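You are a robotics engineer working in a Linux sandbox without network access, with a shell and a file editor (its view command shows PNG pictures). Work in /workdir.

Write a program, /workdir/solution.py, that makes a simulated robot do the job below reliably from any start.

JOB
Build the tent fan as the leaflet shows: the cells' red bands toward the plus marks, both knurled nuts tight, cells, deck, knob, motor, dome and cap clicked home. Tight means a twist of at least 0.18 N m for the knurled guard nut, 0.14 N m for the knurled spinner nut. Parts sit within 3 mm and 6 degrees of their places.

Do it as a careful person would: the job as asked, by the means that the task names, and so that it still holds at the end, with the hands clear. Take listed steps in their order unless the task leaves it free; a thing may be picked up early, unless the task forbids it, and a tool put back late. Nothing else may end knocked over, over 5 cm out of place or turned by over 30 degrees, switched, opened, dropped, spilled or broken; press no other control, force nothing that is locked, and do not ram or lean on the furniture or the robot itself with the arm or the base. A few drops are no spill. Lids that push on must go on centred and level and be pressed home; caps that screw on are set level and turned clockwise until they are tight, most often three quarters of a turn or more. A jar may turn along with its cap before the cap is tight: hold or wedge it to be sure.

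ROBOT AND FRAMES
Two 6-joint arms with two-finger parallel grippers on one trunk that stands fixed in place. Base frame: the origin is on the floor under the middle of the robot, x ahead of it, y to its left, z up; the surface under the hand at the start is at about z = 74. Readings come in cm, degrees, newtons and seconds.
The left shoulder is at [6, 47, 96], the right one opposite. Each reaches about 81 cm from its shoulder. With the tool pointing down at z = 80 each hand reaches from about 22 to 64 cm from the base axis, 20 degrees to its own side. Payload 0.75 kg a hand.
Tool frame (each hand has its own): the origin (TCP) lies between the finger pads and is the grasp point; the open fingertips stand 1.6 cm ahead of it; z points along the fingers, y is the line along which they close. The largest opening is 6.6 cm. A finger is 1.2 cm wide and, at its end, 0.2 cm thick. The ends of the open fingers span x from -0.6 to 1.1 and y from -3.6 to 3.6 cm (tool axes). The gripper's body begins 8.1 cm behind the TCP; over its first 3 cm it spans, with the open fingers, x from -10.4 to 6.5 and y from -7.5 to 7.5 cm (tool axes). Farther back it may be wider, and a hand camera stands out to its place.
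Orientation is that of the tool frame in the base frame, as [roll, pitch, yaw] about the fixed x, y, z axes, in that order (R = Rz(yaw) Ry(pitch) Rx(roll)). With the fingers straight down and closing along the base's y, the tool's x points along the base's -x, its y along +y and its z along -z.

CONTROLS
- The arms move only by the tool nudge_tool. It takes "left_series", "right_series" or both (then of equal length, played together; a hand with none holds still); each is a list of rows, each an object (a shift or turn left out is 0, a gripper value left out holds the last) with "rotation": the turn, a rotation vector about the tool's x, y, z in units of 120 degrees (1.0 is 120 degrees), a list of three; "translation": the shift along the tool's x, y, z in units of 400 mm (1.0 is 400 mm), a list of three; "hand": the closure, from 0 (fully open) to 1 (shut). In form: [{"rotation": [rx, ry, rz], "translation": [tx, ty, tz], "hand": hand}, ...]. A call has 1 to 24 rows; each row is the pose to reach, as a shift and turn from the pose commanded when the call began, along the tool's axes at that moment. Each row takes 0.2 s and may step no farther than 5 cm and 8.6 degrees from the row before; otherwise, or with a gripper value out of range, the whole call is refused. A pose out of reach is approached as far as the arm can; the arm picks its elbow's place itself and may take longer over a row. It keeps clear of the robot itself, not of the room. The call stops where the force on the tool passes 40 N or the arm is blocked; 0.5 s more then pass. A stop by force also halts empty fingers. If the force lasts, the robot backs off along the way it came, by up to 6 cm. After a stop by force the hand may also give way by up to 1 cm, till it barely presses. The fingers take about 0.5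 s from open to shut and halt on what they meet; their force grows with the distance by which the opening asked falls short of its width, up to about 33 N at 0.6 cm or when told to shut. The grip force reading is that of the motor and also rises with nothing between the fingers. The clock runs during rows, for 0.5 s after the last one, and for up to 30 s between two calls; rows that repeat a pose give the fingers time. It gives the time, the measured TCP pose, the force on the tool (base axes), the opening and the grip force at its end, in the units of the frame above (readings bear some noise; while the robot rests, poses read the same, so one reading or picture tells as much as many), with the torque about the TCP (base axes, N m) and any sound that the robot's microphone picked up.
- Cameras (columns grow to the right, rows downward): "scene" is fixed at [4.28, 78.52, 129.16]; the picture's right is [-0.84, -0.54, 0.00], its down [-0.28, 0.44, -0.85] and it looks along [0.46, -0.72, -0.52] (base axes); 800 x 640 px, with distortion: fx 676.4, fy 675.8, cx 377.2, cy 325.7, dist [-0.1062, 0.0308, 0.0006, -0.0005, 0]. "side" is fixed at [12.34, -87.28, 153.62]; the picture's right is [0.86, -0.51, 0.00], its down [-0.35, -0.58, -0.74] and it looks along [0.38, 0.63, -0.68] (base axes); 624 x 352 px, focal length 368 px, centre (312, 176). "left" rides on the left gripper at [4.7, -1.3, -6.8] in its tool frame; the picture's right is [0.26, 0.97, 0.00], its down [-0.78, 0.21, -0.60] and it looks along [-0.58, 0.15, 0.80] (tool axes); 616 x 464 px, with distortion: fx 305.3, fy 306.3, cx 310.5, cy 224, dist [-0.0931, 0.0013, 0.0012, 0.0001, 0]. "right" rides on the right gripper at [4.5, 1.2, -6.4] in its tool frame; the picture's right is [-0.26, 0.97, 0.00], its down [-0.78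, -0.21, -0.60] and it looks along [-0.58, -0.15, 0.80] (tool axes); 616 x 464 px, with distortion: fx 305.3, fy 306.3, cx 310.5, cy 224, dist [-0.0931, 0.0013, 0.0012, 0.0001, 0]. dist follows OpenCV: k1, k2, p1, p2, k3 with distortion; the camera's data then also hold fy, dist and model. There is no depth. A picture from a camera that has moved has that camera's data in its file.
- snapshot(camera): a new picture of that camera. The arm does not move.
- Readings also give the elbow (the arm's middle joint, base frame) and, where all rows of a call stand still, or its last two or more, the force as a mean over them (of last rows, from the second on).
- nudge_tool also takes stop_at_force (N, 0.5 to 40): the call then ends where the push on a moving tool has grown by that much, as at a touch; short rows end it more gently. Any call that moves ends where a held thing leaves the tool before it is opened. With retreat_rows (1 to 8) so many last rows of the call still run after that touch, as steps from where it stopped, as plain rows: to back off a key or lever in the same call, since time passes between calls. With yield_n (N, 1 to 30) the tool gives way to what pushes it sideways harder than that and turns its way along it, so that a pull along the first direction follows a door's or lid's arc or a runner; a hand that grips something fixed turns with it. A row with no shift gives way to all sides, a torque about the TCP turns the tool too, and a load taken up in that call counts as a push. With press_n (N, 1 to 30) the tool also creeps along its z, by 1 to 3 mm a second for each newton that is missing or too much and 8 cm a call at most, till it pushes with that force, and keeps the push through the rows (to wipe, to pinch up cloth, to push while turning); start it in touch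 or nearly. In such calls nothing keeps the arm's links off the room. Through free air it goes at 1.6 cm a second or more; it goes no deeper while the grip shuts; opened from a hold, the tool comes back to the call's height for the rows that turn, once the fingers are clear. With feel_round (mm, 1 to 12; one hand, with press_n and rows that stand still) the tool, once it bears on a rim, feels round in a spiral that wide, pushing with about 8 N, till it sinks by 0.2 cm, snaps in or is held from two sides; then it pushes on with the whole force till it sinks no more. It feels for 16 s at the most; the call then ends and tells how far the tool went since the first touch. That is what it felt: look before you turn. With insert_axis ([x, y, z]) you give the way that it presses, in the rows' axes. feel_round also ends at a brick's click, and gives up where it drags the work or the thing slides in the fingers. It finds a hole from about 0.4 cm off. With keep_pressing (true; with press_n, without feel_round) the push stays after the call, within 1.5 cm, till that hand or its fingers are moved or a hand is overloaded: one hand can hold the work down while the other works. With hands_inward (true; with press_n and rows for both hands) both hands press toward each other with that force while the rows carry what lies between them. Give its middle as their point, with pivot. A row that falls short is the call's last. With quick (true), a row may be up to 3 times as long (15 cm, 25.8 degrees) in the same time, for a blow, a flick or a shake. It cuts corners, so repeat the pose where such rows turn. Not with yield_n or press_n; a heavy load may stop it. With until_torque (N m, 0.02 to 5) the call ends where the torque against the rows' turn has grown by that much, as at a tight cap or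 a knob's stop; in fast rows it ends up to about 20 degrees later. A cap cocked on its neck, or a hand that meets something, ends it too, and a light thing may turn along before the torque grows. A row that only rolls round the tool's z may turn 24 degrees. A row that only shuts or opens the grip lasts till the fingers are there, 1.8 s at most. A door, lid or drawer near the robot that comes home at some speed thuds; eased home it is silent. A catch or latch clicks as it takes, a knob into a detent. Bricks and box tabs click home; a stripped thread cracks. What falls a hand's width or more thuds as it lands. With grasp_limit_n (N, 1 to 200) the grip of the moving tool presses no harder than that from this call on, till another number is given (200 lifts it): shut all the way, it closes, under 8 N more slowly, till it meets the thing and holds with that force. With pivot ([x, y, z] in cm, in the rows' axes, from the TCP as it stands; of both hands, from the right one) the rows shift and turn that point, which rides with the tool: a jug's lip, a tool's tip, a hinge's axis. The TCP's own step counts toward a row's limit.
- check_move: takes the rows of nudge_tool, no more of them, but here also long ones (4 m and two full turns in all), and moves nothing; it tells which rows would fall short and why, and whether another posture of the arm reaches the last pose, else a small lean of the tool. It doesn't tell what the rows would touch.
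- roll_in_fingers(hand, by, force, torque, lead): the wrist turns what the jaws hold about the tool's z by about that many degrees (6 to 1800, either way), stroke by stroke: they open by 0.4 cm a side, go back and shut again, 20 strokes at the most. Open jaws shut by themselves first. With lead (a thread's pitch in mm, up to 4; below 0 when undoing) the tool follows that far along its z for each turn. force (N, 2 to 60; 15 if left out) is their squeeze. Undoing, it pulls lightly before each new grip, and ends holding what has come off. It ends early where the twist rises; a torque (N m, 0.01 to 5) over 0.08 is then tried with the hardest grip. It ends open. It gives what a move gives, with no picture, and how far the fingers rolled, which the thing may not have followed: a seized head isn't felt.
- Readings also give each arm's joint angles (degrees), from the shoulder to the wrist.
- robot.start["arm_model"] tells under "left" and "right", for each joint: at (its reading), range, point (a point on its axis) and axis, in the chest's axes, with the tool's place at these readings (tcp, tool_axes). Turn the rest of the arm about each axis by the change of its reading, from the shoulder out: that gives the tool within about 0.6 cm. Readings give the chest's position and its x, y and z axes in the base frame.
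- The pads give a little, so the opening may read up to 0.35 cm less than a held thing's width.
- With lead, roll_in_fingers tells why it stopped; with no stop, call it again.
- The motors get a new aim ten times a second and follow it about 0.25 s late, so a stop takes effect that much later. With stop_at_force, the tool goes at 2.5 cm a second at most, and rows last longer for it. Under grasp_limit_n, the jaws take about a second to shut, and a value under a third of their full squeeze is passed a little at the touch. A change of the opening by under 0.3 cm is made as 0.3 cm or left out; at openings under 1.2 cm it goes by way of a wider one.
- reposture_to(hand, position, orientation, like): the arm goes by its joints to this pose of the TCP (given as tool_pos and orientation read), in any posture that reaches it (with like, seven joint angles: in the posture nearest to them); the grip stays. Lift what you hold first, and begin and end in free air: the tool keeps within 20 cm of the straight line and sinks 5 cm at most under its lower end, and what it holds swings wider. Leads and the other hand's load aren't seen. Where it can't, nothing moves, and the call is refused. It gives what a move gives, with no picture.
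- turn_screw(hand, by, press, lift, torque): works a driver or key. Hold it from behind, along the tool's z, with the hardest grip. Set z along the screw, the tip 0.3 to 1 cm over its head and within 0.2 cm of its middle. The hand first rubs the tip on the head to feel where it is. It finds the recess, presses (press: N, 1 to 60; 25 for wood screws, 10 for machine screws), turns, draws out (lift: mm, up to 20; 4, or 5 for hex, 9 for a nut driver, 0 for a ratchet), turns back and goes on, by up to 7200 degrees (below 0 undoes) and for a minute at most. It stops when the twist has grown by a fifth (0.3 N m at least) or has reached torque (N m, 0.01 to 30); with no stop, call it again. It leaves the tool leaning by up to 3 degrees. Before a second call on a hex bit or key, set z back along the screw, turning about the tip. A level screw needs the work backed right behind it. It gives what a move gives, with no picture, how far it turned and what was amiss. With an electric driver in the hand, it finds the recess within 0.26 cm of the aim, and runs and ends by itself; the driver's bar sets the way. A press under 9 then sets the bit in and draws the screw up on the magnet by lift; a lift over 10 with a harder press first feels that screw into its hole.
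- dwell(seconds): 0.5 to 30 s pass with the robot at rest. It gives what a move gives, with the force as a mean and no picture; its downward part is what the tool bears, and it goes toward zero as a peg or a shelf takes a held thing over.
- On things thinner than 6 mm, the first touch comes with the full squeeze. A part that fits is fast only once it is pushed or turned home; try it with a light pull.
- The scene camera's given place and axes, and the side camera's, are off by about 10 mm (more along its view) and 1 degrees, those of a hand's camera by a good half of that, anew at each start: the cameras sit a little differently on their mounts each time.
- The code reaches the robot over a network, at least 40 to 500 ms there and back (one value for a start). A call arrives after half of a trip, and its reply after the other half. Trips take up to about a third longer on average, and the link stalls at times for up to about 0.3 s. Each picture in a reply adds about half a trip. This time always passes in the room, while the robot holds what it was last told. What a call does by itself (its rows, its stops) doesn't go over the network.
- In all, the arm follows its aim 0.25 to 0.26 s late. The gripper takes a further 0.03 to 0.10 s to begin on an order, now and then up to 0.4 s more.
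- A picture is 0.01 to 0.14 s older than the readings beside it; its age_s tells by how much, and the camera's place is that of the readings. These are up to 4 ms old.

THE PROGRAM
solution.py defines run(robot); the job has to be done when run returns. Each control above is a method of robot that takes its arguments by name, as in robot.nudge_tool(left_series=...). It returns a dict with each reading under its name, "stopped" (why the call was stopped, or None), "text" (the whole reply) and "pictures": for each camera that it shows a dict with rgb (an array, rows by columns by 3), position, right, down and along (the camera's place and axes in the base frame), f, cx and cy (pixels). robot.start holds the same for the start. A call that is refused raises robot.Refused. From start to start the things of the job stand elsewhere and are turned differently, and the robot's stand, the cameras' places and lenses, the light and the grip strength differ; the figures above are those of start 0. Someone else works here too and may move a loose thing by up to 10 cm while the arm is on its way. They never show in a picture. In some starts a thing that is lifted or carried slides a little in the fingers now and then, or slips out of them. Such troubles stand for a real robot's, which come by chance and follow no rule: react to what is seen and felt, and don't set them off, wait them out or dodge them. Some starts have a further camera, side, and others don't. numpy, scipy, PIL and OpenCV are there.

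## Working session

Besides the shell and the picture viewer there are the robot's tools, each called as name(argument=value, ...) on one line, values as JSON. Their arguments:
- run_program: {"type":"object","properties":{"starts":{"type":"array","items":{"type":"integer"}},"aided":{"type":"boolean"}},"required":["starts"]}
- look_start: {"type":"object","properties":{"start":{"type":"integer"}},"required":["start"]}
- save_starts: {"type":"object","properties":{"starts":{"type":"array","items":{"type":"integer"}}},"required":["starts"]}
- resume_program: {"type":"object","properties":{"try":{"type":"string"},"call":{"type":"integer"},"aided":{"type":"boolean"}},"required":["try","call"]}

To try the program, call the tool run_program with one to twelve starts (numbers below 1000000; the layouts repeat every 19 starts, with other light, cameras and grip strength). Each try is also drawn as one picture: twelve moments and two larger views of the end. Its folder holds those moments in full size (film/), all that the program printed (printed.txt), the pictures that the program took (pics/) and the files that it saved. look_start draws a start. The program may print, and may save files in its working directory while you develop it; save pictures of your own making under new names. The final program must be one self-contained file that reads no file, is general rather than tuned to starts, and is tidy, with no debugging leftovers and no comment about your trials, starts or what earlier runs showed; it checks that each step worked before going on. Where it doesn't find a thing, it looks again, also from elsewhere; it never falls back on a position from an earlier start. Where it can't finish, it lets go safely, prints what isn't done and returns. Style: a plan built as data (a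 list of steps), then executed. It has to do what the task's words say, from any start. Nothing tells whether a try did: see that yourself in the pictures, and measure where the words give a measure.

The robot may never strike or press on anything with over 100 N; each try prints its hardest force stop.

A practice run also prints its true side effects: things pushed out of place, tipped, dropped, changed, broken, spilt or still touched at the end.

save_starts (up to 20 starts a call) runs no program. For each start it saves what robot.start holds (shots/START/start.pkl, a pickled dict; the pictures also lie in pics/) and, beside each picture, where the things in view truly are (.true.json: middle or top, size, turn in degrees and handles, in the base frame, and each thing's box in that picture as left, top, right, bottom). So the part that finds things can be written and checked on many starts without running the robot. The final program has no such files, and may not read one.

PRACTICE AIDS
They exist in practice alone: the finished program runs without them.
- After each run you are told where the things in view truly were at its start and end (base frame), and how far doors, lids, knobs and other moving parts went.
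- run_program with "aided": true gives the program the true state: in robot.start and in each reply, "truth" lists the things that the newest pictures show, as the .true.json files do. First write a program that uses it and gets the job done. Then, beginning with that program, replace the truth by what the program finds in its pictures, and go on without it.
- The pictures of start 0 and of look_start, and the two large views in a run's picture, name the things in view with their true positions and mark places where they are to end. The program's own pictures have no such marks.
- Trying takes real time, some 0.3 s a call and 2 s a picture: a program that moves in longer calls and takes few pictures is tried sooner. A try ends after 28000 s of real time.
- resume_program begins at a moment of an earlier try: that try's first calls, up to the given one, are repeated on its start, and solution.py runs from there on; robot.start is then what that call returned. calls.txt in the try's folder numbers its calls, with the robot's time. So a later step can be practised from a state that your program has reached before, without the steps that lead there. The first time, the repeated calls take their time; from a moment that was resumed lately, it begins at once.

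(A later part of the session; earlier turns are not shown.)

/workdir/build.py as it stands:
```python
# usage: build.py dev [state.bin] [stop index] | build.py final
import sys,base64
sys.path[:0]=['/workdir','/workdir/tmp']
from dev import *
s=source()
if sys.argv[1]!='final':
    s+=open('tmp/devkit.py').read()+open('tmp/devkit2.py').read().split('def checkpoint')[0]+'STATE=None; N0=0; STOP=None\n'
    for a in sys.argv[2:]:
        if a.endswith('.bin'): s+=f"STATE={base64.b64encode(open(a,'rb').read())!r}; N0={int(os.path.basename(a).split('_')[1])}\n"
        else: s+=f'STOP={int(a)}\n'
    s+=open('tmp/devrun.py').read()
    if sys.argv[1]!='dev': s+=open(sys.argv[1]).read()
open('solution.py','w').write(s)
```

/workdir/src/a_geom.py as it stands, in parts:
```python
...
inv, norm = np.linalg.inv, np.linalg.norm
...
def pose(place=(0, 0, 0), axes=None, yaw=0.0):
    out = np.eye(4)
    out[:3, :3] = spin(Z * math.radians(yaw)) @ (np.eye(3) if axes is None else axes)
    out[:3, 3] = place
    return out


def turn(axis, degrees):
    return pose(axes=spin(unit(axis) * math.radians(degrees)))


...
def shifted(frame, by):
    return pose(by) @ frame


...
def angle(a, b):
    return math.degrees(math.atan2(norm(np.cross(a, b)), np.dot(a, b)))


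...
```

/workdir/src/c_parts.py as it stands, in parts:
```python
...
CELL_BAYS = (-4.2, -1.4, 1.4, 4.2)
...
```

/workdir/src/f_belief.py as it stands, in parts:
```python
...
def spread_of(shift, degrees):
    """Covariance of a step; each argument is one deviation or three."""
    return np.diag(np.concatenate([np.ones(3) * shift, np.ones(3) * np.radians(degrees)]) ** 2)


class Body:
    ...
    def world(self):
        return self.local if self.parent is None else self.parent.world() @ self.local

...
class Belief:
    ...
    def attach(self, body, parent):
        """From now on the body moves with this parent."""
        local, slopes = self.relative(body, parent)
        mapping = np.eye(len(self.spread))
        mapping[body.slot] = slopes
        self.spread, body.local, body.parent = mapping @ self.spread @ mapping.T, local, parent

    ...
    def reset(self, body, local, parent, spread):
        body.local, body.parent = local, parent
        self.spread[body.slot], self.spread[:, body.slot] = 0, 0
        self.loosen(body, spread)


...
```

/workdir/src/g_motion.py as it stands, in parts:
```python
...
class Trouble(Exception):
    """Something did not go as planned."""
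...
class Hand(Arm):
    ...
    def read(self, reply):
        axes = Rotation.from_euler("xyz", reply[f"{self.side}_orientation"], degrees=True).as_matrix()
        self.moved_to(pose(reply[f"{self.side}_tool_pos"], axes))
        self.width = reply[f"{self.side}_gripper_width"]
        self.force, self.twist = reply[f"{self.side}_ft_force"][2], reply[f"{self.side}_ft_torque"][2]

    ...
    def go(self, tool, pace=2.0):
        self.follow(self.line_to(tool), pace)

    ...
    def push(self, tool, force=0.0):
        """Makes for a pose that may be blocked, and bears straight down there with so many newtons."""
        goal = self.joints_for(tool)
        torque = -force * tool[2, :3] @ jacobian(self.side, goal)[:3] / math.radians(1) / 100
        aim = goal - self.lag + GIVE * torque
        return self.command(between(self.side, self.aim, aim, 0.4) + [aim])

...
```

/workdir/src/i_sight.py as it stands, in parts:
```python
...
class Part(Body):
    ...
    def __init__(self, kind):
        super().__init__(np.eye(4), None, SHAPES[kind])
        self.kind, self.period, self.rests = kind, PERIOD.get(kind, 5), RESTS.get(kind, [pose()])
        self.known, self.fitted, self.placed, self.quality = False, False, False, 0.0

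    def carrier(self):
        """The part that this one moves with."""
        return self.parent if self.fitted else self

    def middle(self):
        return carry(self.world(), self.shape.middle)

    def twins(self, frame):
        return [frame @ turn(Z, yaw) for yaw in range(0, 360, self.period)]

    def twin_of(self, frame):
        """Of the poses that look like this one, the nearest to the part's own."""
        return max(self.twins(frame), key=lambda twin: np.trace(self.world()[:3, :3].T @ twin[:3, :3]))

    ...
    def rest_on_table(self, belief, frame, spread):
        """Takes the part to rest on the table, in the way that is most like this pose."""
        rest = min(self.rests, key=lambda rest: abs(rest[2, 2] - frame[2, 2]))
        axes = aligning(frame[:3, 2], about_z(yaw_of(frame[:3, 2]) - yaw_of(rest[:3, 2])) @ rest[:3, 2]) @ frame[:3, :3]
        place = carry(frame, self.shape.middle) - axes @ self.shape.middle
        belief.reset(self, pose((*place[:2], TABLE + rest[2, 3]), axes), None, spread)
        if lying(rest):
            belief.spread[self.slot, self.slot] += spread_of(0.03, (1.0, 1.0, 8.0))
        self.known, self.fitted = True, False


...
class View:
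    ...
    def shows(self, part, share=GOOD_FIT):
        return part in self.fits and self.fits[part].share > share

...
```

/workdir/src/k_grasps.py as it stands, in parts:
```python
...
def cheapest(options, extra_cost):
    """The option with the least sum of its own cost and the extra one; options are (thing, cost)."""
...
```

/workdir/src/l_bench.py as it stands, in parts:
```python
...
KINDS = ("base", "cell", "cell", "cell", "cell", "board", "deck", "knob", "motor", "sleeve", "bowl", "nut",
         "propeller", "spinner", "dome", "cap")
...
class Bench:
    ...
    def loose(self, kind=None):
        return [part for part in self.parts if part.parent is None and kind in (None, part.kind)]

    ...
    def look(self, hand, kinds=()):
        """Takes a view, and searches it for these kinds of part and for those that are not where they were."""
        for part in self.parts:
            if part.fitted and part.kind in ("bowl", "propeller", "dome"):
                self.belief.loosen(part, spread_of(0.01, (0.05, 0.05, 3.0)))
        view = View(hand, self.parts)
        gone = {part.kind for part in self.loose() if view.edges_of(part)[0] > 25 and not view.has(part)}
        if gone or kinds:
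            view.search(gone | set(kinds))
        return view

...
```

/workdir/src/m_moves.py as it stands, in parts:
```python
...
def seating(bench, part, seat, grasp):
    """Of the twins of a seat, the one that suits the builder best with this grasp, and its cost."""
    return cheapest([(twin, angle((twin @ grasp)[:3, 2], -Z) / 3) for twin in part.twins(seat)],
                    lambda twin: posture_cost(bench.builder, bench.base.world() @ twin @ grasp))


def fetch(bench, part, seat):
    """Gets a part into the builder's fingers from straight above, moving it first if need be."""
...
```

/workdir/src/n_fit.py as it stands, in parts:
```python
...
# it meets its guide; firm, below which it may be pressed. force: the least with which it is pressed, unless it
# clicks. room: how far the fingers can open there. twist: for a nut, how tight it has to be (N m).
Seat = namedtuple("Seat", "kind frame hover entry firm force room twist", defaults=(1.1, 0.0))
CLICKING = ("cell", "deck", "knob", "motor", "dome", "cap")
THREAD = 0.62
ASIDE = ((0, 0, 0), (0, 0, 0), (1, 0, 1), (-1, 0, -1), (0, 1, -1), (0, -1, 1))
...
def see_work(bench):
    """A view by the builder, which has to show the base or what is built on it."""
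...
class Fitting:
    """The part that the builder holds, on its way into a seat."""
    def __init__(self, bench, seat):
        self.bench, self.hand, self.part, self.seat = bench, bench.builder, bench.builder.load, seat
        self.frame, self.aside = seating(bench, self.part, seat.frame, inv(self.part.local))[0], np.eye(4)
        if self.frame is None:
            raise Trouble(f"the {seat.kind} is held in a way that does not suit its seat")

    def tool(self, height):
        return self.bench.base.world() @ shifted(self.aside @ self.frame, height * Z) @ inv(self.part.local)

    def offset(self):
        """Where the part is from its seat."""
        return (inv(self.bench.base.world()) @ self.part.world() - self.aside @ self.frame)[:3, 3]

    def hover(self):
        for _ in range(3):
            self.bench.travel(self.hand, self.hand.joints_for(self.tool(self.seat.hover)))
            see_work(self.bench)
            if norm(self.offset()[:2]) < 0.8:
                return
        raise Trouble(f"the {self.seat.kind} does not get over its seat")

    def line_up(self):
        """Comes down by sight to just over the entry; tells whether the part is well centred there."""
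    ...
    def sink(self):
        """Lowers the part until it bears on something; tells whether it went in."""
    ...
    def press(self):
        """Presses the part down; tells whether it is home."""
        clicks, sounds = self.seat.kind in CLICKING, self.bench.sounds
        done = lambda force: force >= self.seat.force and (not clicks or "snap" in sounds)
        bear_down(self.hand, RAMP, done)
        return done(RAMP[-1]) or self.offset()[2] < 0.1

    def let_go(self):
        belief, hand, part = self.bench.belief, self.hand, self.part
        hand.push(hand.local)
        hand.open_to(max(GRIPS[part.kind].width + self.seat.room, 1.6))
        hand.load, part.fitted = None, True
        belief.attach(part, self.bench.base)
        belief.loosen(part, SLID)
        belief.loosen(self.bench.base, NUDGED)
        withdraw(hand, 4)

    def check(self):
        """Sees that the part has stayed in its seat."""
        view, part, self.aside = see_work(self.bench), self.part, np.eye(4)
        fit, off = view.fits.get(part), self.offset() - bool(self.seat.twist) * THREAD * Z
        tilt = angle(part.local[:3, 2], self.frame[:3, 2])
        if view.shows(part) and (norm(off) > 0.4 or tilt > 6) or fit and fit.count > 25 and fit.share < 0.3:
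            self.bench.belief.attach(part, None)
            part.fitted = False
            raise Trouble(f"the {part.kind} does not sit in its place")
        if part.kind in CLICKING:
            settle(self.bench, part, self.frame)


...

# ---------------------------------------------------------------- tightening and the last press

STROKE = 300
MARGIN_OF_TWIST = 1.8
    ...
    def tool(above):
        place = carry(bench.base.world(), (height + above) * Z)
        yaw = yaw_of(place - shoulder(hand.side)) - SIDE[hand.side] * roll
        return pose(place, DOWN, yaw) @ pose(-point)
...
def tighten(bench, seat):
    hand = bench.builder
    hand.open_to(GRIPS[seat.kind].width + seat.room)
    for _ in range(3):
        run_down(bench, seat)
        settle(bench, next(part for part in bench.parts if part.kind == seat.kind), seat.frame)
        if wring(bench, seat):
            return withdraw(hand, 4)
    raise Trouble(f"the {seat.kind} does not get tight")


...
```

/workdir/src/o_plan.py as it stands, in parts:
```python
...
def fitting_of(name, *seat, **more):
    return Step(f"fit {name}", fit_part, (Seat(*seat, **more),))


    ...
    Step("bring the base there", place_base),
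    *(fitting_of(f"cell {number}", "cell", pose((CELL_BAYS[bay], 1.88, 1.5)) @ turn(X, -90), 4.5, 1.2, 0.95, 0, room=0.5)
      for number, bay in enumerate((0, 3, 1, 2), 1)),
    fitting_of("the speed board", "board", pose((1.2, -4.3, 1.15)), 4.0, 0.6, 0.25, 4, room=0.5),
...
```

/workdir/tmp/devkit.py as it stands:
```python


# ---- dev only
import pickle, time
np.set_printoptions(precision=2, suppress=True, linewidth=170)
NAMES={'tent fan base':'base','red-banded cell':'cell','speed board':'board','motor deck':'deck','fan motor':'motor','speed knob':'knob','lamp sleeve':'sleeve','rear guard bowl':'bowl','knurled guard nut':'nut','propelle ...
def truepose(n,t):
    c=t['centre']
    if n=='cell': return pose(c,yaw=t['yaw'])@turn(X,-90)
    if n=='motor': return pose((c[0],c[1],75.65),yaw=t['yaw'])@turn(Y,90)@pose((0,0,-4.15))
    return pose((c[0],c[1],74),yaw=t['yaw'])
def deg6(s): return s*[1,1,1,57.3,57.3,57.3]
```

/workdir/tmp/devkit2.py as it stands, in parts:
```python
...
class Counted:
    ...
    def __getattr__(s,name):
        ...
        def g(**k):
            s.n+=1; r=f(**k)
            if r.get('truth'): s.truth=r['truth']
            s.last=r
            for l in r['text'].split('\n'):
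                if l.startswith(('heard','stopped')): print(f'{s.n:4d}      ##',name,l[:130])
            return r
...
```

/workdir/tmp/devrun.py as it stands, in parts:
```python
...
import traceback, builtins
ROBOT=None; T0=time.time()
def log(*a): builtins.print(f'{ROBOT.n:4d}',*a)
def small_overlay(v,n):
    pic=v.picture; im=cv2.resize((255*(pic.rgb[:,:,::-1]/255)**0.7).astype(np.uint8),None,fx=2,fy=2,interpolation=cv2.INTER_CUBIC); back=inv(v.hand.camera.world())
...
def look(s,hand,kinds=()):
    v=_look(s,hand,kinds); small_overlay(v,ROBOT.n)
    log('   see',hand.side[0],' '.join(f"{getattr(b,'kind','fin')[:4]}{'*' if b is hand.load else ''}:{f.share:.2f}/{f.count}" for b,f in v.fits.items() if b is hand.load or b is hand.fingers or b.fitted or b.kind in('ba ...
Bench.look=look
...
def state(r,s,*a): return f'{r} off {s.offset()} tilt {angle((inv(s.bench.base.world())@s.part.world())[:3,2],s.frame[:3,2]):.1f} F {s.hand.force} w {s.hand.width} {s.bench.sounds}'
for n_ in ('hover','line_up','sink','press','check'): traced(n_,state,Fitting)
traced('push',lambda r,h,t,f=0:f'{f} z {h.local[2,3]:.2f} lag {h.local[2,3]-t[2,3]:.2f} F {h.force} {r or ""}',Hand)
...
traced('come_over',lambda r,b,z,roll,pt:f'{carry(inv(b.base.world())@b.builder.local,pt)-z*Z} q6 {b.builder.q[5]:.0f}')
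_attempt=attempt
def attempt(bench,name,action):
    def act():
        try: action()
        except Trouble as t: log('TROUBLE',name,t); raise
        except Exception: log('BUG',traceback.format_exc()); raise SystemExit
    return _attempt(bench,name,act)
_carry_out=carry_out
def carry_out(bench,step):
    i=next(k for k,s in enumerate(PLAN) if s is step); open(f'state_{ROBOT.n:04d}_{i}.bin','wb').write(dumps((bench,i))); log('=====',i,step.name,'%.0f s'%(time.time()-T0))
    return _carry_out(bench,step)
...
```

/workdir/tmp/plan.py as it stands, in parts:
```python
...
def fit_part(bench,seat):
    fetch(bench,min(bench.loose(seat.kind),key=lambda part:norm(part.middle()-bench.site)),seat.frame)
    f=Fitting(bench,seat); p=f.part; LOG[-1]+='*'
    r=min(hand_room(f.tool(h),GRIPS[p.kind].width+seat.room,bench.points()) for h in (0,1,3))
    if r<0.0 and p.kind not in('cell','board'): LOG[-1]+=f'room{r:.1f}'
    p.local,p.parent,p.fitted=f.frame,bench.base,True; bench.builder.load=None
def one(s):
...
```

```bash
cd /workdir && python3 - <<'EOF'
import re
def sub(p,*pairs):
    p='/workdir/'+p; s=open(p).read()
    for a,b in zip(pairs[::2],pairs[1::2]):
        assert a in s,(p,a); s=s.replace(a,b)
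    open(p,'w').write(s)
open('/workdir/tmp/ed.py','w').write('''def sub(p,*pairs):
    p='/workdir/'+p; s=open(p).read()
    for a,b in zip(pairs[::2],pairs[1::2]):
        assert a in s,(p,a); s=s.replace(a,b)
    open(p,'w').write(s)
''')
sub('src/i_sight.py','self.known, self.fitted, self.placed, self.quality = False, False, False, 0.0','self.known, self.placed, self.seat, self.quality = False, False, None, 0.0',
 'self.parent if self.fitted else self','self.parent if self.seat else self','self.known, self.fitted = True, False','self.known, self.seat = True, None')
sub('src/l_bench.py','part.fitted and','part.seat and')
sub('src/m_moves.py','''    return cheapest([(twin, angle((twin @ grasp)[:3, 2], -Z) / 3) for twin in part.twins(seat)],
''','''    return cheapest([(twin, angle((twin @ grasp)[:3, 2], seat.lean * X - Z) / 3) for twin in part.twins(seat.frame)],
''')
sub('src/n_fit.py','''# clicks. room: how far the fingers can open there. twist: for a nut, how tight it has to be (N m).
Seat = namedtuple("Seat", "kind frame hover entry firm force room twist", defaults=(1.1, 0.0))''','''# clicks. room: how far the fingers can open there. lean: the fingers' slope along x, to keep them off a wall.
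# twist: for a nut, how tight it has to be (N m).
Seat = namedtuple("Seat", "kind frame hover entry firm force room lean twist", defaults=(1.1, 0.0, 0.0))''',
'seating(bench, self.part, seat.frame, inv','seating(bench, self.part, seat, inv',
'hand.load, part.fitted = None, True','hand.load, part.seat = None, self.seat')
s=open('/workdir/src/n_fit.py').read()
a=s.index('    def check(self):'); b=s.index('\n\n# ---------------------------------------------------------------- tightening')
s=s[:a].rstrip()+'''


def insert(bench, seat):
    hand = bench.builder
    part = min(bench.loose(seat.kind), key=lambda part: (not part.known, norm(part.middle() - bench.site)))
    fetch(bench, part, seat)
    fitting = Fitting(bench, seat)
    fitting.hover()
    for x, y, yaw in ASIDE:
        fitting.aside = pose(0.12 * np.array((x, y, 0)), yaw=2.5 * yaw * (seat.kind == "motor"))
        bench.sounds.clear()
        if fitting.line_up() and fitting.sink() and fitting.press():
            fitting.let_go()
            return part
        hand.push(hand.local)
        hand.go(shifted(hand.local, (seat.entry + 2.8 - fitting.offset()[2]) * Z))
        see_work(bench)
    hand.go(fitting.tool(seat.hover))
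    raise Trouble(f"the {seat.kind} does not go in")


def home_of(bench, part):
    """Where in the base a part should be, turned as it is."""
    return inv(bench.base.world()) @ part.twin_of(bench.base.world() @ part.seat.frame)


def settle(bench, part):
    """From now on the part is known to be home."""
    turned = 3.0 if part.kind == "dome" else 1.0
    bench.belief.reset(part, home_of(bench, part), bench.base, spread_of(0.02, (0.2, 0.2, turned)))


def fit_part(bench, seat):
    """Puts a part into this seat, unless one is there, and sees that it has stayed."""
    part = next((part for part in bench.parts if part.seat is seat), None) or insert(bench, seat)
    view, home = see_work(bench), shifted(home_of(bench, part), bool(seat.twist) * THREAD * Z)
    fit, off, tilt = view.fits.get(part), norm((part.local - home)[:3, 3]), angle(part.local[:3, 2], home[:3, 2])
    if view.shows(part) and (off > 0.4 or tilt > 6) or fit and fit.count > 25 and fit.share < 0.3:
        bench.belief.attach(part, None)
        part.seat = None
        raise Trouble(f"the {part.kind} does not sit in its place")
    if part.kind in CLICKING:
        settle(bench, part)
'''+s[b:]
s=s.replace('''settle(bench, next(part for part in bench.parts if part.kind == seat.kind), seat.frame)''','''settle(bench, bench.parts[KINDS.index(seat.kind)])''')
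open('/workdir/src/n_fit.py','w').write(s)
sub('src/o_plan.py','''    *(fitting_of(f"cell {number}", "cell", pose((CELL_BAYS[bay], 1.88, 1.5)) @ turn(X, -90), 4.5, 1.2, 0.95, 0, room=0.5)
      for number, bay in enumerate((0, 3, 1, 2), 1)),''','''    *(fitting_of(f"cell {bay + 1}", "cell", pose((CELL_BAYS[bay], 1.88, 1.5)) @ turn(X, -90), 4.5, 1.2, 0.95, 0,
                 room=0.5, lean=lean) for bay, lean in ((0, -0.2), (3, 0.2), (1, 0), (2, 0))),''')
sub('tmp/devrun.py','b.fitted or','b.seat or',"'press','check'","'press'","_attempt=attempt","""_settle=settle
def settle(b,p): log('  settle',p.kind,(p.local-home_of(b,p))[:3,3],'tilt %.1f'%angle(p.local[:3,2],home_of(b,p)[:3,2])); _settle(b,p)
_attempt=attempt""")
sub('tmp/plan.py','site)),seat.frame)','site)),seat)','p.local,p.parent,p.fitted=f.frame,bench.base,True','p.local,p.parent,p.seat=f.frame,bench.base,seat')
EOF
grep -n fitted src/?_*.py; ./py tmp/plan.py 12 3 | cut -c1-250; ./py build.py dev
```

```text
src/i_sight.py:112:        """How many points on the edges of a part and of those fitted to it should show, and how many do."""
3 3s left [44. 56.] 8 moves: motorL34/42>(42,32)/47^ baseL65/15>(44,56)/15 knobR33/0>(30,2)/0 nutR48/0>(32,2)/0 propellerR56/0>(34,2)/0 spinnerR33/0>(32,2)/0 domeR48/0>(36,2)/0 capR33/0>(32,2)/0
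12 3s left [48. 56.] 10 moves: baseL61/0>(48,56)/0 deckL60/15>(46,14)/15 knobL64/25>(44,12)/25 motorL52/0>(57,17)/0 motorL55/37>(48,30)/47^ nutR65/25>(36,6)/25 propellerR44/0>(32,2)/0 spinnerR33/0>(28,0)/0 domeR40/0>(34,2)/0 capR61/15>(36,6)/15
```

```bash
cd /workdir && python3 - <<'EOF'
import sys; sys.path.insert(0,'tmp')
from ed import sub
sub('tmp/devrun.py',"def log(*a): builtins.print(f'{ROBOT.n:4d}',*a)","def log(*a):\n    with open('log.txt','a') as f: builtins.print(f'{ROBOT.n:4d}',*a,file=f)",
 "except Exception: log('BUG',traceback.format_exc()); raise SystemExit","except Exception: log('BUG',traceback.format_exc()); print('BUG',traceback.format_exc()[-300:]); raise SystemExit",
 "log('=====',i,step.name,'%.0f s'%(time.time()-T0))","log('=====',i,step.name,'%.0f s'%(time.time()-T0))")
sub('tmp/devkit2.py',"print(f'{s.n:4d}      ##',name,l[:130])","log('     ##',name,l[:130])")
s=open('tmp/devrun.py').read()
s=s.replace("        except Trouble as t: log('TROUBLE',name,t); raise\n","        except Trouble as t:\n            log('TROUBLE',name,t); TROUBLES.append(name)\n            if len(TROUBLES)>9: print('too many troubles'); raise SystemExit\n            raise\n").replace("ROBOT=None;","ROBOT=None; TROUBLES=[];")
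open('tmp/devrun.py','w').write(s)
EOF
./py build.py dev && ./py -c "import solution"
```

```text
(no output)
```

run_program(starts=[3,12,0,6,9,14], aided=true)

```text
start 3: the program ran to its end; ended at 561 s after 420 calls; force stops 0; side effects: none; picture: runs/038_start3/film.png
truly, at the start (base frame, cm): tent fan base middle [53.6, 2.8, 75.5], turned 50.0 degrees; speed board middle [37.1, 15.2, 75.6], turned 115.0 degrees; lamp sleeve middle [42.9, 40.5, 75.4], turned -114.0 degrees; rear guard bowl middle [57.1, 44.2, 75.9], turned 93.0 degrees; propeller middle [52.3, -16.3, 75.2], turned -1.0 degrees; red-banded cell middle [37.4, 25.0, 74.9], turned 36.0 degrees; red-banded cell middle [32.2, 45.4, 74.9], turned -30.0 degrees; red-banded cell middle [38.9, 0.0, 74.9], turned -92.0 degrees; red-banded cell middle [30.9, 33.6, 74.9], turned 163.0 degrees; motor deck middle [52.1, 22.0, 74.9], turned -107.0 degrees; speed knob middle [29.1, -23.3, 74.7], turned 96.0 degrees; fan motor middle [38.6, 56.5, 75.6], turned -135.0 degrees; knurled guard nut middle [37.1, -10.4, 74.6], turned 103.0 degrees; knurled spinner nut middle [38.7, -42.6, 74.8], turned 155.0 degrees; domed guard middle [53.4, -41.5, 76.1], turned -127.0 degrees; hub cap middle [35.9, -34.0, 74.7], turned -9.0 degrees
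truly, at the end (base frame, cm): tent fan base middle [43.9, 55.4, 75.5], turned 132.0 degrees; speed board middle [46.2, 59.2, 76.8], turned 132.0 degrees; lamp sleeve middle [42.9, 40.5, 75.4], turned -114.0 degrees; rear guard bowl middle [57.1, 44.2, 75.9], turned 93.0 degrees; propeller middle [52.3, -16.3, 75.2], turned -1.0 degrees; red-banded cell middle [43.5, 53.1, 75.5], turned 131.0 degrees; red-banded cell middle [45.3, 51.0, 75.5], turned 132.0 degrees; red-banded cell middle [41.6, 55.2, 75.5], turned 132.0 degrees; red-banded cell middle [39.7, 57.3, 75.5], turned 132.0 degrees; motor deck middle [49.9, 19.7, 74.9], turned 88.0 degrees; speed knob middle [29.1, -23.3, 74.7], turned 96.0 degrees; fan motor middle [41.9, 31.5, 78.2], turned -23.0 degrees; knurled guard nut middle [37.1, -10.4, 74.6], turned 103.0 degrees; knurled spinner nut middle [38.7, -42.6, 74.8], turned 155.0 degrees; domed guard middle [53.4, -41.5, 76.1], turned -127.0 degrees; hub cap middle [35.9, -34.0, 74.7], turned -9.0 degrees
fit the deck: the base is not where it was
fit the deck: the base is not where it was
fit the deck: the base is not where it was
fit the deck: the deck is not in the fingers as it was
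fit the deck: the deck is not in the fingers as it was
Not done: fit the deck; fit the knob; fit the motor; fit the sleeve; fit the guard bowl; fit the guard nut; tighten the guard nut; fit the propeller; fit the spinner nut; tighten the spinner nut; fit the dome; fit the cap; press everything home

start 12: the program ran to its end; ended at 556 s after 442 calls; force stops 0; side effects: none; picture: runs/038_start12/film.png
truly, at the start (base frame, cm): tent fan base middle [41.9, -2.1, 75.5], turned -8.0 degrees; speed board middle [27.6, 18.7, 75.6], turned 25.0 degrees; lamp sleeve middle [31.7, 44.8, 75.4], turned -116.0 degrees; rear guard bowl middle [63.4, 43.5, 75.9], turned 95.0 degrees; propeller middle [44.6, -26.0, 75.2], turned 155.0 degrees; red-banded cell middle [27.5, 32.3, 74.9], turned -159.0 degrees; red-banded cell middle [30.6, 9.3, 74.9], turned -69.0 degrees; red-banded cell middle [41.1, 24.6, 74.9], turned -31.0 degrees; red-banded cell middle [38.9, 10.3, 74.9], turned 61.0 degrees; motor deck middle [55.8, 14.0, 74.9], turned 1.0 degrees; speed knob middle [52.3, 2.4, 74.7], turned 171.0 degrees; fan motor middle [53.6, 27.2, 75.6], turned -31.0 degrees; knurled guard nut middle [56.5, -6.5, 74.6], turned 51.0 degrees; knurled spinner nut middle [32.5, -28.1, 74.8], turned -92.0 degrees; domed guard middle [45.6, -47.0, 76.1], turned 147.0 degrees; hub cap middle [60.3, -18.8, 74.7], turned -172.0 degrees
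truly, at the end (base frame, cm): tent fan base middle [47.7, 55.4, 75.5], turned 87.0 degrees; speed board middle [52.1, 56.4, 76.8], turned 87.0 degrees; lamp sleeve middle [31.7, 44.8, 75.4], turned -116.0 degrees; rear guard bowl middle [63.4, 43.5, 75.9], turned 95.0 degrees; propeller middle [44.6, -26.0, 75.2], turned 155.0 degrees; red-banded cell middle [45.6, 51.3, 75.5], turned 88.0 degrees; red-banded cell middle [45.9, 57.0, 75.5], turned 87.0 degrees; red-banded cell middle [46.0, 59.7, 75.5], turned 86.0 degrees; red-banded cell middle [45.7, 54.1, 75.5], turned 87.0 degrees; motor deck middle [38.2, 31.4, 74.9], turned 50.0 degrees; speed knob middle [52.3, 2.4, 74.7], turned 171.0 degrees; fan motor middle [53.6, 27.2, 75.6], turned -31.0 degrees; knurled guard nut middle [56.5, -6.5, 74.6], turned 51.0 degrees; knurled spinner nut middle [32.5, -28.1, 74.8], turned -92.0 degrees; domed guard middle [45.6, -47.0, 76.1], turned 147.0 degrees; hub cap middle [60.3, -18.8, 74.7], turned -172.0 degrees
fit the deck: the base is not where it was
fit the deck: the base is not where it was
fit the deck: the base is not where it was
fit the deck: the base is not where it was
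fit the deck: the base is not where it was
Not done: fit the deck; fit the knob; fit the motor; fit the sleeve; fit the guard bowl; fit the guard nut; tighten the guard nut; fit the propeller; fit the spinner nut; tighten the spinner nut; fit the dome; fit the cap; press everything home

start 0: the program ran to its end; ended at 304 s after 212 calls; force stops 0; side effects: none; picture: runs/038_start0/film.png
truly, at the start (base frame, cm): tent fan base middle [48.9, -5.3, 75.5], turned 173.0 degrees; speed board middle [31.8, -26.1, 75.6], turned 35.0 degrees; lamp sleeve middle [32.1, 27.3, 75.4], turned -17.0 degrees; rear guard bowl middle [67.5, 27.8, 75.9], turned -94.0 degrees; propeller middle [58.6, -38.3, 75.2], turned 93.0 degrees; red-banded cell middle [40.0, 46.0, 74.9], turned -164.0 degrees; red-banded cell middle [33.2, 14.8, 74.9], turned 26.0 degrees; red-banded cell middle [40.2, 8.1, 74.9], turned -46.0 degrees; red-banded cell middle [31.8, 4.8, 74.9], turned -137.0 degrees; motor deck middle [51.5, 10.5, 74.9], turned -90.0 degrees; speed knob middle [59.9, -15.3, 74.7], turned -37.0 degrees; fan motor middle [44.1, 29.3, 75.6], turned 135.0 degrees; knurled guard nut middle [51.1, -23.2, 74.6], turned 59.0 degrees; knurled spinner nut middle [45.9, -35.5, 74.8], turned 30.0 degrees; domed guard middle [48.1, -58.6, 76.1], turned 72.0 degrees; hub cap middle [42.9, -27.6, 74.7], turned 50.0 degrees
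truly, at the end (base frame, cm): tent fan base middle [52.4, 46.2, 75.5], turned -106.0 degrees; speed board middle [31.8, -26.1, 75.6], turned 35.0 degrees; lamp sleeve middle [32.1, 27.3, 75.4], turned -17.0 degrees; rear guard bowl middle [67.5, 27.8, 75.9], turned -94.0 degrees; propeller middle [58.6, -38.3, 75.2], turned 93.0 degrees; red-banded cell middle [40.5, 22.3, 74.9], turned -126.0 degrees; red-banded cell middle [33.2, 14.8, 74.9], turned 26.0 degrees; red-banded cell middle [40.2, 8.1, 74.9], turned -46.0 degrees; red-banded cell middle [31.8, 4.8, 74.9], turned -137.0 degrees; motor deck middle [51.5, 10.5, 74.9], turned -90.0 degrees; speed knob middle [59.9, -15.3, 74.7], turned -37.0 degrees; fan motor middle [44.1, 29.3, 75.6], turned 135.0 degrees; knurled guard nut middle [51.1, -23.2, 74.6], turned 59.0 degrees; knurled spinner nut middle [45.9, -35.5, 74.8], turned 30.0 degrees; domed guard middle [48.1, -58.6, 76.1], turned 72.0 degrees; hub cap middle [42.9, -27.6, 74.7], turned 50.0 degrees
bring the base there: the base is not where it was
fit cell 1: the base is not where it was
fit cell 1: the base is not where it was
fit cell 1: the base is not where it was
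fit cell 1: the base is not where it was
fit cell 1: the base is not where it was
Not done: fit cell 1; fit cell 4; fit cell 2; fit cell 3; fit the speed board; fit the deck; fit the knob; fit the motor; fit the sleeve; fit the guard bowl; fit the guard nut; tighten the guard nut; fit the propeller; fit the spinner nut; tighten the spinner nut; fit the dome; fit the cap; press everything home

start 6: the program ran to its end; ended at 768 s after 530 calls; force stops 0; side effects: none; picture: runs/038_start6/film.png
truly, at the start (base frame, cm): tent fan base middle [50.8, -4.3, 75.5], turned -176.0 degrees; speed board middle [35.4, -20.1, 75.6], turned -80.0 degrees; lamp sleeve middle [35.4, 47.8, 75.4], turned 108.0 degrees; rear guard bowl middle [55.7, 40.3, 75.9], turned -147.0 degrees; propeller middle [50.4, -19.5, 75.2], turned 179.0 degrees; red-banded cell middle [40.4, 5.4, 74.9], turned 176.0 degrees; red-banded cell middle [36.8, 35.3, 74.9], turned -18.0 degrees; red-banded cell middle [39.1, -3.7, 74.9], turned -30.0 degrees; red-banded cell middle [35.0, 11.5, 74.9], turned -153.0 degrees; motor deck middle [52.1, 16.7, 74.9], turned 150.0 degrees; speed knob middle [37.0, -36.5, 74.7], turned -23.0 degrees; fan motor middle [36.6, 24.7, 75.6], turned 142.0 degrees; knurled guard nut middle [26.6, -45.4, 74.6], turned -90.0 degrees; knurled spinner nut middle [48.9, -29.8, 74.8], turned -158.0 degrees; domed guard middle [60.8, -48.9, 76.1], turned 50.0 degrees; hub cap middle [36.7, -45.2, 74.7], turned 107.0 degrees
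truly, at the end (base frame, cm): tent fan base middle [43.5, -58.1, 75.5], turned 72.0 degrees; speed board middle [48.1, -58.3, 76.8], turned 72.0 degrees; lamp sleeve middle [35.4, 47.8, 75.4], turned 108.0 degrees; rear guard bowl middle [55.7, 40.3, 75.9], turned -147.0 degrees; propeller middle [50.4, -19.5, 75.2], turned 179.0 degrees; red-banded cell middle [43.0, -53.5, 75.5], turned 72.0 degrees; red-banded cell middle [42.2, -56.2, 75.5], turned 72.0 degrees; red-banded cell middle [40.4, -61.5, 75.5], turned 72.0 degrees; red-banded cell middle [41.3, -58.8, 75.5], turned 72.0 degrees; motor deck middle [33.3, -24.2, 74.9], turned 129.0 degrees; speed knob middle [37.0, -36.5, 74.7], turned -23.0 degrees; fan motor middle [36.6, 24.7, 75.6], turned 142.0 degrees; knurled guard nut middle [26.6, -45.4, 74.6], turned -90.0 degrees; knurled spinner nut middle [48.9, -29.8, 74.8], turned -158.0 degrees; domed guard middle [60.8, -48.9, 76.1], turned 50.0 degrees; hub cap middle [36.7, -45.2, 74.7], turned 107.0 degrees
fit the deck: the deck is not where it was
fit the deck: the base is not where it was
fit the deck: the base is not where it was
fit the deck: the base is not where it was
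fit the deck: the base is not where it was
Not done: fit the deck; fit the knob; fit the motor; fit the sleeve; fit the guard bowl; fit the guard nut; tighten the guard nut; fit the propeller; fit the spinner nut; tighten the spinner nut; fit the dome; fit the cap; press everything home

start 9: the program ran to its end; ended at 708 s after 537 calls; force stops 0; side effects: none; picture: runs/038_start9/film.png
truly, at the start (base frame, cm): tent fan base middle [53.9, -0.3, 75.5], turned -167.0 degrees; speed board middle [37.0, 30.9, 75.6], turned 124.0 degrees; lamp sleeve middle [32.5, 40.8, 75.4], turned -96.0 degrees; rear guard bowl middle [52.5, 40.1, 75.9], turned -162.0 degrees; propeller middle [55.0, -17.5, 75.2], turned 97.0 degrees; red-banded cell middle [31.6, -4.9, 74.9], turned 159.0 degrees; red-banded cell middle [38.2, 13.8, 74.9], turned -87.0 degrees; red-banded cell middle [36.1, 5.8, 74.9], turned 78.0 degrees; red-banded cell middle [39.9, -14.6, 74.9], turned 6.0 degrees; motor deck middle [53.2, 16.9, 74.9], turned -93.0 degrees; speed knob middle [31.8, -31.0, 74.7], turned -155.0 degrees; fan motor middle [67.9, 13.5, 75.6], turned 28.0 degrees; knurled guard nut middle [39.4, -26.2, 74.6], turned 50.0 degrees; knurled spinner nut middle [52.8, -31.5, 74.8], turned -74.0 degrees; domed guard middle [59.3, -49.3, 76.1], turned 122.0 degrees; hub cap middle [43.2, -48.9, 74.7], turned -4.0 degrees
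truly, at the end (base frame, cm): tent fan base middle [42.1, -57.0, 75.5], turned -122.0 degrees; speed board middle [37.9, -55.7, 76.8], turned -122.0 degrees; lamp sleeve middle [32.5, 40.8, 75.4], turned -96.0 degrees; rear guard bowl middle [52.5, 40.1, 75.9], turned -162.0 degrees; propeller middle [55.0, -17.5, 75.2], turned 97.0 degrees; red-banded cell middle [41.5, -61.6, 75.6], turned -122.0 degrees; red-banded cell middle [43.0, -59.2, 75.5], turned -121.0 degrees; red-banded cell middle [44.4, -56.8, 75.5], turned -122.0 degrees; red-banded cell middle [45.9, -54.4, 75.5], turned -122.0 degrees; motor deck middle [38.3, -9.4, 74.9], turned -55.0 degrees; speed knob middle [31.8, -31.0, 74.7], turned -155.0 degrees; fan motor middle [67.9, 13.5, 75.6], turned 28.0 degrees; knurled guard nut middle [39.4, -26.2, 74.6], turned 50.0 degrees; knurled spinner nut middle [52.8, -31.5, 74.8], turned -74.0 degrees; domed guard middle [59.3, -49.3, 76.1], turned 122.0 degrees; hub cap middle [42.2, -35.6, 74.7], turned 13.0 degrees
fit the deck: the base is not where it was
fit the deck: the base is not where it was
fit the deck: the base is not where it was
fit the deck: the base is not where it was
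fit the deck: the base is not where it was
Not done: fit the deck; fit the knob; fit the motor; fit the sleeve; fit the guard bowl; fit the guard nut; tighten the guard nut; fit the propeller; fit the spinner nut; tighten the spinner nut; fit the dome; fit the cap; press everything home

start 14: the program ran to its end; ended at 655 s after 451 calls; force stops 0; side effects: none; picture: runs/038_start14/film.png
truly, at the start (base frame, cm): tent fan base middle [48.2, 6.4, 75.5], turned -62.0 degrees; speed board middle [36.0, -15.5, 75.6], turned -141.0 degrees; lamp sleeve middle [41.6, 38.3, 75.4], turned 11.0 degrees; rear guard bowl middle [60.7, 46.8, 75.9], turned 102.0 degrees; propeller middle [49.0, -11.5, 75.2], turned -9.0 degrees; red-banded cell middle [31.0, 45.1, 74.9], turned -20.0 degrees; red-banded cell middle [34.5, 34.4, 74.9], turned -177.0 degrees; red-banded cell middle [29.5, -4.6, 74.9], turned -175.0 degrees; red-banded cell middle [28.6, 15.7, 74.9], turned 153.0 degrees; motor deck middle [47.5, 25.1, 74.9], turned -7.0 degrees; speed knob middle [35.7, -6.5, 74.7], turned 42.0 degrees; fan motor middle [40.5, 49.6, 75.6], turned -101.0 degrees; knurled guard nut middle [30.1, 7.8, 74.6], turned -32.0 degrees; knurled spinner nut middle [27.1, -11.6, 74.8], turned -43.0 degrees; domed guard middle [45.8, -39.3, 76.1], turned -107.0 degrees; hub cap middle [32.0, -26.9, 74.7], turned 80.0 degrees
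truly, at the end (base frame, cm): tent fan base middle [45.6, 58.4, 75.5], turned 18.0 degrees; speed board middle [48.1, 54.8, 76.8], turned 18.0 degrees; lamp sleeve middle [41.6, 38.3, 75.4], turned 11.0 degrees; rear guard bowl middle [60.7, 46.8, 75.9], turned 102.0 degrees; propeller middle [49.0, -11.5, 75.2], turned -9.0 degrees; red-banded cell middle [41.0, 58.9, 75.7], turned 18.0 degrees; red-banded cell middle [49.0, 61.5, 75.7], turned 19.0 degrees; red-banded cell middle [46.4, 60.7, 75.6], turned 18.0 degrees; red-banded cell middle [43.7, 59.8, 75.5], turned 18.0 degrees; motor deck middle [33.6, 25.0, 74.9], turned -37.0 degrees; speed knob middle [35.7, -6.5, 74.7], turned 42.0 degrees; fan motor middle [52.2, 36.9, 78.2], turned -86.0 degrees; knurled guard nut middle [30.1, 7.8, 74.6], turned -32.0 degrees; knurled spinner nut middle [27.1, -11.6, 74.8], turned -43.0 degrees; domed guard middle [45.8, -39.3, 76.1], turned -107.0 degrees; hub cap middle [32.0, -26.9, 74.7], turned 80.0 degrees
fit the deck: the base is not where it was
fit the deck: the base is not where it was
fit the deck: the base is not where it was
fit the deck: the base is not where it was
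fit the deck: the base is not where it was
Not done: fit the deck; fit the knob; fit the motor; fit the sleeve; fit the guard bowl; fit the guard nut; tighten the guard nut; fit the propeller; fit the spinner nut; tighten the spinner nut; fit the dome; fit the cap; press everything home
```

```bash
cd /workdir; for s in 3 12 0 6 9 14; do echo $s $(ls -l --time-style=full-iso runs/038_start$s/ov_000[23].jpg | awk '{print $7}') $(tail -1 runs/038_start$s/log.txt); done; for s in 3 12 6 14; do echo; sed -n '/fit the deck/,$p' runs/038_start$s/log.txt | grep -v "  push" | head -24 | cut -c1-170; done
```

```text
3 01:13:28.369914586 420 real 499 s
12 01:13:41.064060030 442 real 492 s
0 01:13:29.523545486 212 real 271 s
6 01:13:29.713681822 530 real 644 s
9 01:13:29.301914625 537 real 616 s
14 01:13:41.262669362 451 real 559 s

 266 ===== 8 fit the deck 333 s
 266 locate deck
 269    see l fin:0.90/304 deck:0.94/256 
 269 pick deck left at [52.33 22.4  74.87] tilt 0 q [27. 48. 71.  3. 60. 85.]
 273    see l fin:0.90/304 base:0.77/19 boar:0.00/0 cell:0.00/0 cell:0.00/0 cell:0.00/0 cell:0.00/0 
 275    see l fin:0.88/314 base:0.00/0 boar:0.00/0 cell:0.00/0 cell:0.00/0 cell:0.00/0 cell:0.00/0 
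 277    see l fin:0.90/313 base:0.00/0 boar:0.00/0 cell:0.00/0 cell:0.00/0 cell:0.00/0 cell:0.00/0 
 280   shut 200 w 4.45
 282    see l fin:0.85/292 deck*:0.87/423 base:0.00/0 boar:0.00/0 cell:0.00/0 cell:0.00/0 cell:0.00/0 cell:0.00/0 
 285    see l fin:0.90/284 deck*:0.81/415 base:0.00/0 boar:0.00/0 cell:0.00/0 cell:0.00/0 cell:0.00/0 cell:0.00/0 
 285 TROUBLE fit the deck the base is not where it was
 285 recover 
 287 put deck at [50. 20. 74.] w 4.45
 289    see l fin:0.90/284 deck*:0.86/424 
 296 locate base
 299    see l fin:0.86/294 base:0.84/427 boar:0.84/149 cell:0.77/69 cell:0.73/68 cell:0.78/67 cell:0.76/69 
 299 locate deck
 301    see l fin:0.90/306 deck:0.93/280 base:0.00/0 boar:0.00/0 cell:0.00/0 cell:0.00/0 cell:0.00/0 cell!2.6
 301 pick deck left at [50.45 19.83 74.9 ] tilt 0 q [31. 48. 72.  3. 60. 44.]
 304    see l fin:0.90/314 
 306    see l fin:0.91/316 
 308    see l fin:0.92/315 
 311   shut 200 w 4.45
 313    see l fin:0.89/284 deck*:0.88/525 

 267 ===== 8 fit the deck 325 s
 267 locate deck
 270    see l fin:0.91/260 deck:0.94/256 
 270 pick deck left at [56.25 14.46 74.86] tilt 15 q [33. 53. 63. -0. 49.  6.]
 273    see l fin:0.85/264 
 275    see l fin:0.87/265 
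 277    see l fin:0.89/266 
 280   shut 200 w 4.44
 282    see l fin:0.88/239 deck*:0.87/328 
 282 put deck at [46. 14. 74.] w 4.44
 284    see l fin:0.87/242 deck*:0.90/323 
 290 locate deck
 293    see l fin:0.91/259 deck:0.93/250 
 293 pick deck left at [46.48 13.8  74.9 ] tilt 0 q [ 40.  49.  71.   1.  60. -15.]
 296    see l fin:0.91/268 
 298    see l fin:0.92/268 
 300    see l fin:0.93/268 
 303   shut 200 w 4.5
 305    see l fin:0.91/238 deck*:0.89/501 
 307    see l fin:0.72/234 deck*:0.62/515 base:0.00/0 boar:0.00/0 cell:0.00/0 cell:0.00/0 cell:0.00/0 cell:0.00/0 
 307 TROUBLE fit the deck the base is not where it was
 307 recover 
 309 put deck at [38. 32. 74.] w 4.5
 311    see l fin:0.91/237 deck*:0.89/525 base:0.83/25 

 345 ===== 8 fit the deck 451 s
 345 locate deck
 349    see l fin:0.91/279 deck:0.94/252 
 349 pick deck left at [52.54 17.04 74.85] tilt 0 q [33. 55. 59.  1. 66.  3.]
 352    see l fin:0.91/293 
 354    see l fin:0.91/292 
 356    see l fin:0.91/291 
 359   shut 200 w 4.48
 361    see l fin:0.91/257 deck*:0.87/439 
 361 put deck at [34. -2. 74.] w 4.48
 363    see l fin:0.91/258 deck*:0.87/434 
 369 locate deck
 373    see r fin:0.91/264 deck:0.93/249 
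 373 pick deck right at [34.08 -1.87 74.9 ] tilt 0 q [58. 51. 67. -1. 65. 10.]
 376    see r fin:0.89/264 
 378    see r fin:0.82/263 deck:0.14/330 deck!6.8
 378 TROUBLE fit the deck the deck is not where it was
 378 recover 
 381 locate base
 384    see r fin:0.85/258 base:0.77/370 boar:0.76/132 cell:0.78/64 cell:0.81/47 cell:0.78/63 cell:0.76/56 
 384 locate deck
 386    see r fin:0.86/262 deck:0.87/279 
 386 pick deck left at [35.68  5.35 74.9 ] tilt 0 q [55. 46. 76.  1. 58. -5.]
 390    see l fin:0.92/289 

 294 ===== 8 fit the deck 390 s
 294 locate deck
 297    see l fin:0.70/281 deck:0.92/254 base:0.00/0 boar:0.00/0 cell:0.00/0 cell:0.00/0 cell:0.00/0 cell:0.00/0 
 297 pick deck left at [47.79 25.99 74.86] tilt 0 q [26. 41. 88.  3. 53.  3.]
 300    see l fin:0.69/289 
 302    see l fin:0.72/291 
 304    see l fin:0.71/290 
 307   shut 200 w 4.43
 309    see l fin:0.73/263 deck*:0.86/378 
 312    see l fin:0.69/262 deck*:0.82/398 base:0.00/0 boar:0.00/0 cell:0.00/0 cell:0.00/0 cell:0.00/0 cell:0.00/0 
 312 TROUBLE fit the deck the base is not where it was
 312 recover 
 314 put deck at [46. 24. 74.] w 4.43
 316    see l fin:0.74/264 deck*:0.86/398 
 323 locate base
 326    see l fin:0.65/281 base:0.76/389 boar:0.82/144 cell:0.81/67 cell:0.81/63 cell:0.79/71 cell:0.76/66 
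 326 locate deck
 328    see l fin:0.69/281 deck:0.93/271 
 328 pick deck left at [45.99 23.93 74.9 ] tilt 0 q [29. 40. 90.  3. 52. 13.]
 331    see l fin:0.72/287 
 333    see l fin:0.69/290 
 335    see l fin:0.70/291 
 338   shut 200 w 4.47
 340    see l fin:0.74/262 deck*:0.86/366 
```

```bash
cd /workdir && grep -v "  push" runs/038_start0/log.txt | sed -n '/choose where/,$p' | head -70 | cut -c1-170
```

```text
  23 ===== 1 choose where to build 76 s
  23 ===== 2 bring the base there 76 s
  23 locate base
  26    see r fin:0.75/257 base:0.81/442 
  26 pick base left at [48.44 -5.95 75.73] tilt 15 q [ 52.  62.  45. -12.  63.  49.]
  30    see l fin:0.80/318 base:0.10/221 base!5.8
  30 TROUBLE bring the base there the base is not where it was
  30 recover 
  33 locate base
  36    see r fin:0.71/254 base:0.84/440 
  36 pick base left at [40.84 -7.96 75.85] tilt 0 q [ 59.  60.  47.  -1.  73. -40.]
  40    see l fin:0.79/316 base:0.88/200 
  42    see l fin:0.78/316 base:0.84/175 
  44    see l fin:0.80/320 base:0.78/134 
  47   shut 200 w 0.26
  49    see l fin:0.76/220 base*:0.79/112 
  49 put base at [52. 46. 74.] w 0.26
  52    see l fin:0.76/226 base*:0.80/114 
  58 locate base
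  61    see l fin:0.82/297 base:0.88/478 
  61 ===== 3 fit cell 1 120 s
  61 locate cell
  63    see l fin:0.85/298 base:0.79/421 cell:0.88/71 
  63 pick cell left at [39.62 45.68 74.94] tilt 0 q [  2.  24. 123.  -1.  33. -71.]
  66    see l fin:0.87/322 base:0.82/207 
  68    see l fin:0.86/322 base:0.84/89 
  70    see l fin:0.81/321 base:0.79/60 
  73   shut 25 w 1.74
  75    see l fin:0.82/276 cell*:0.82/186 base:0.85/84 
  77    see l fin:0.51/275 cell*:0.61/196 base:0.41/70 
  77 TROUBLE fit cell 1 the base is not where it was
  77 recover 
  79 put cell at [40.  22.  74.9] w 1.74
  81    see l fin:0.78/273 cell*:0.81/200 
  88 locate base
  91    see l fin:0.83/296 base:0.89/436 
  91 locate cell
  93    see l fin:0.90/298 base:0.00/0 cell:0.90/69 cell:0.86/53 cell:0.89/26 cell:0.90/76 
  93 pick cell left at [40.07 22.17 74.9 ] tilt 0 q [ 36.  34. 102.  -1.  43.   1.]
  96    see l fin:0.85/324 
  98    see l fin:0.85/321 
 100    see l fin:0.84/317 
 103   shut 25 w 1.74
 105    see l fin:0.76/281 cell*:0.85/182 
 107    see l fin:0.48/281 cell*:0.63/186 base:0.38/18 
 107 TROUBLE fit cell 1 the base is not where it was
 107 recover 
 109 put cell at [40.  22.  74.9] w 1.74
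 111    see l fin:0.77/279 cell*:0.83/191 
 118 locate base
 121    see l fin:0.82/296 base:0.87/449 
 121 locate cell
 123    see l fin:0.89/298 base:0.00/0 cell:0.89/69 cell:0.89/45 cell:0.89/28 cell:0.90/77 
 123 pick cell left at [40.2  22.04 74.9 ] tilt 0 q [ 36.  34. 102.  -1.  43.   0.]
 126    see l fin:0.81/311 
 128    see l fin:0.84/321 
 130    see l fin:0.83/324 
 133   shut 25 w 1.74
 135    see l fin:0.75/281 cell*:0.77/183 
 137    see l fin:0.51/275 cell*:0.56/187 base:0.28/58 
 137 TROUBLE fit cell 1 the base is not where it was
 137 recover 
 139 put cell at [40.  22.  74.9] w 1.74
 141    see l fin:0.77/276 cell*:0.77/188 
 148 locate base
 151    see l fin:0.81/296 base:0.87/448 
 151 locate cell
 153    see l fin:0.89/300 base:0.00/0 cell:0.87/69 cell:0.90/42 cell:0.88/30 cell:0.90/76 
 153 pick cell left at [40.1  21.99 74.91] tilt 0 q [ 36.  34. 102.  -1.  43.   0.]
 156    see l fin:0.85/320 
```

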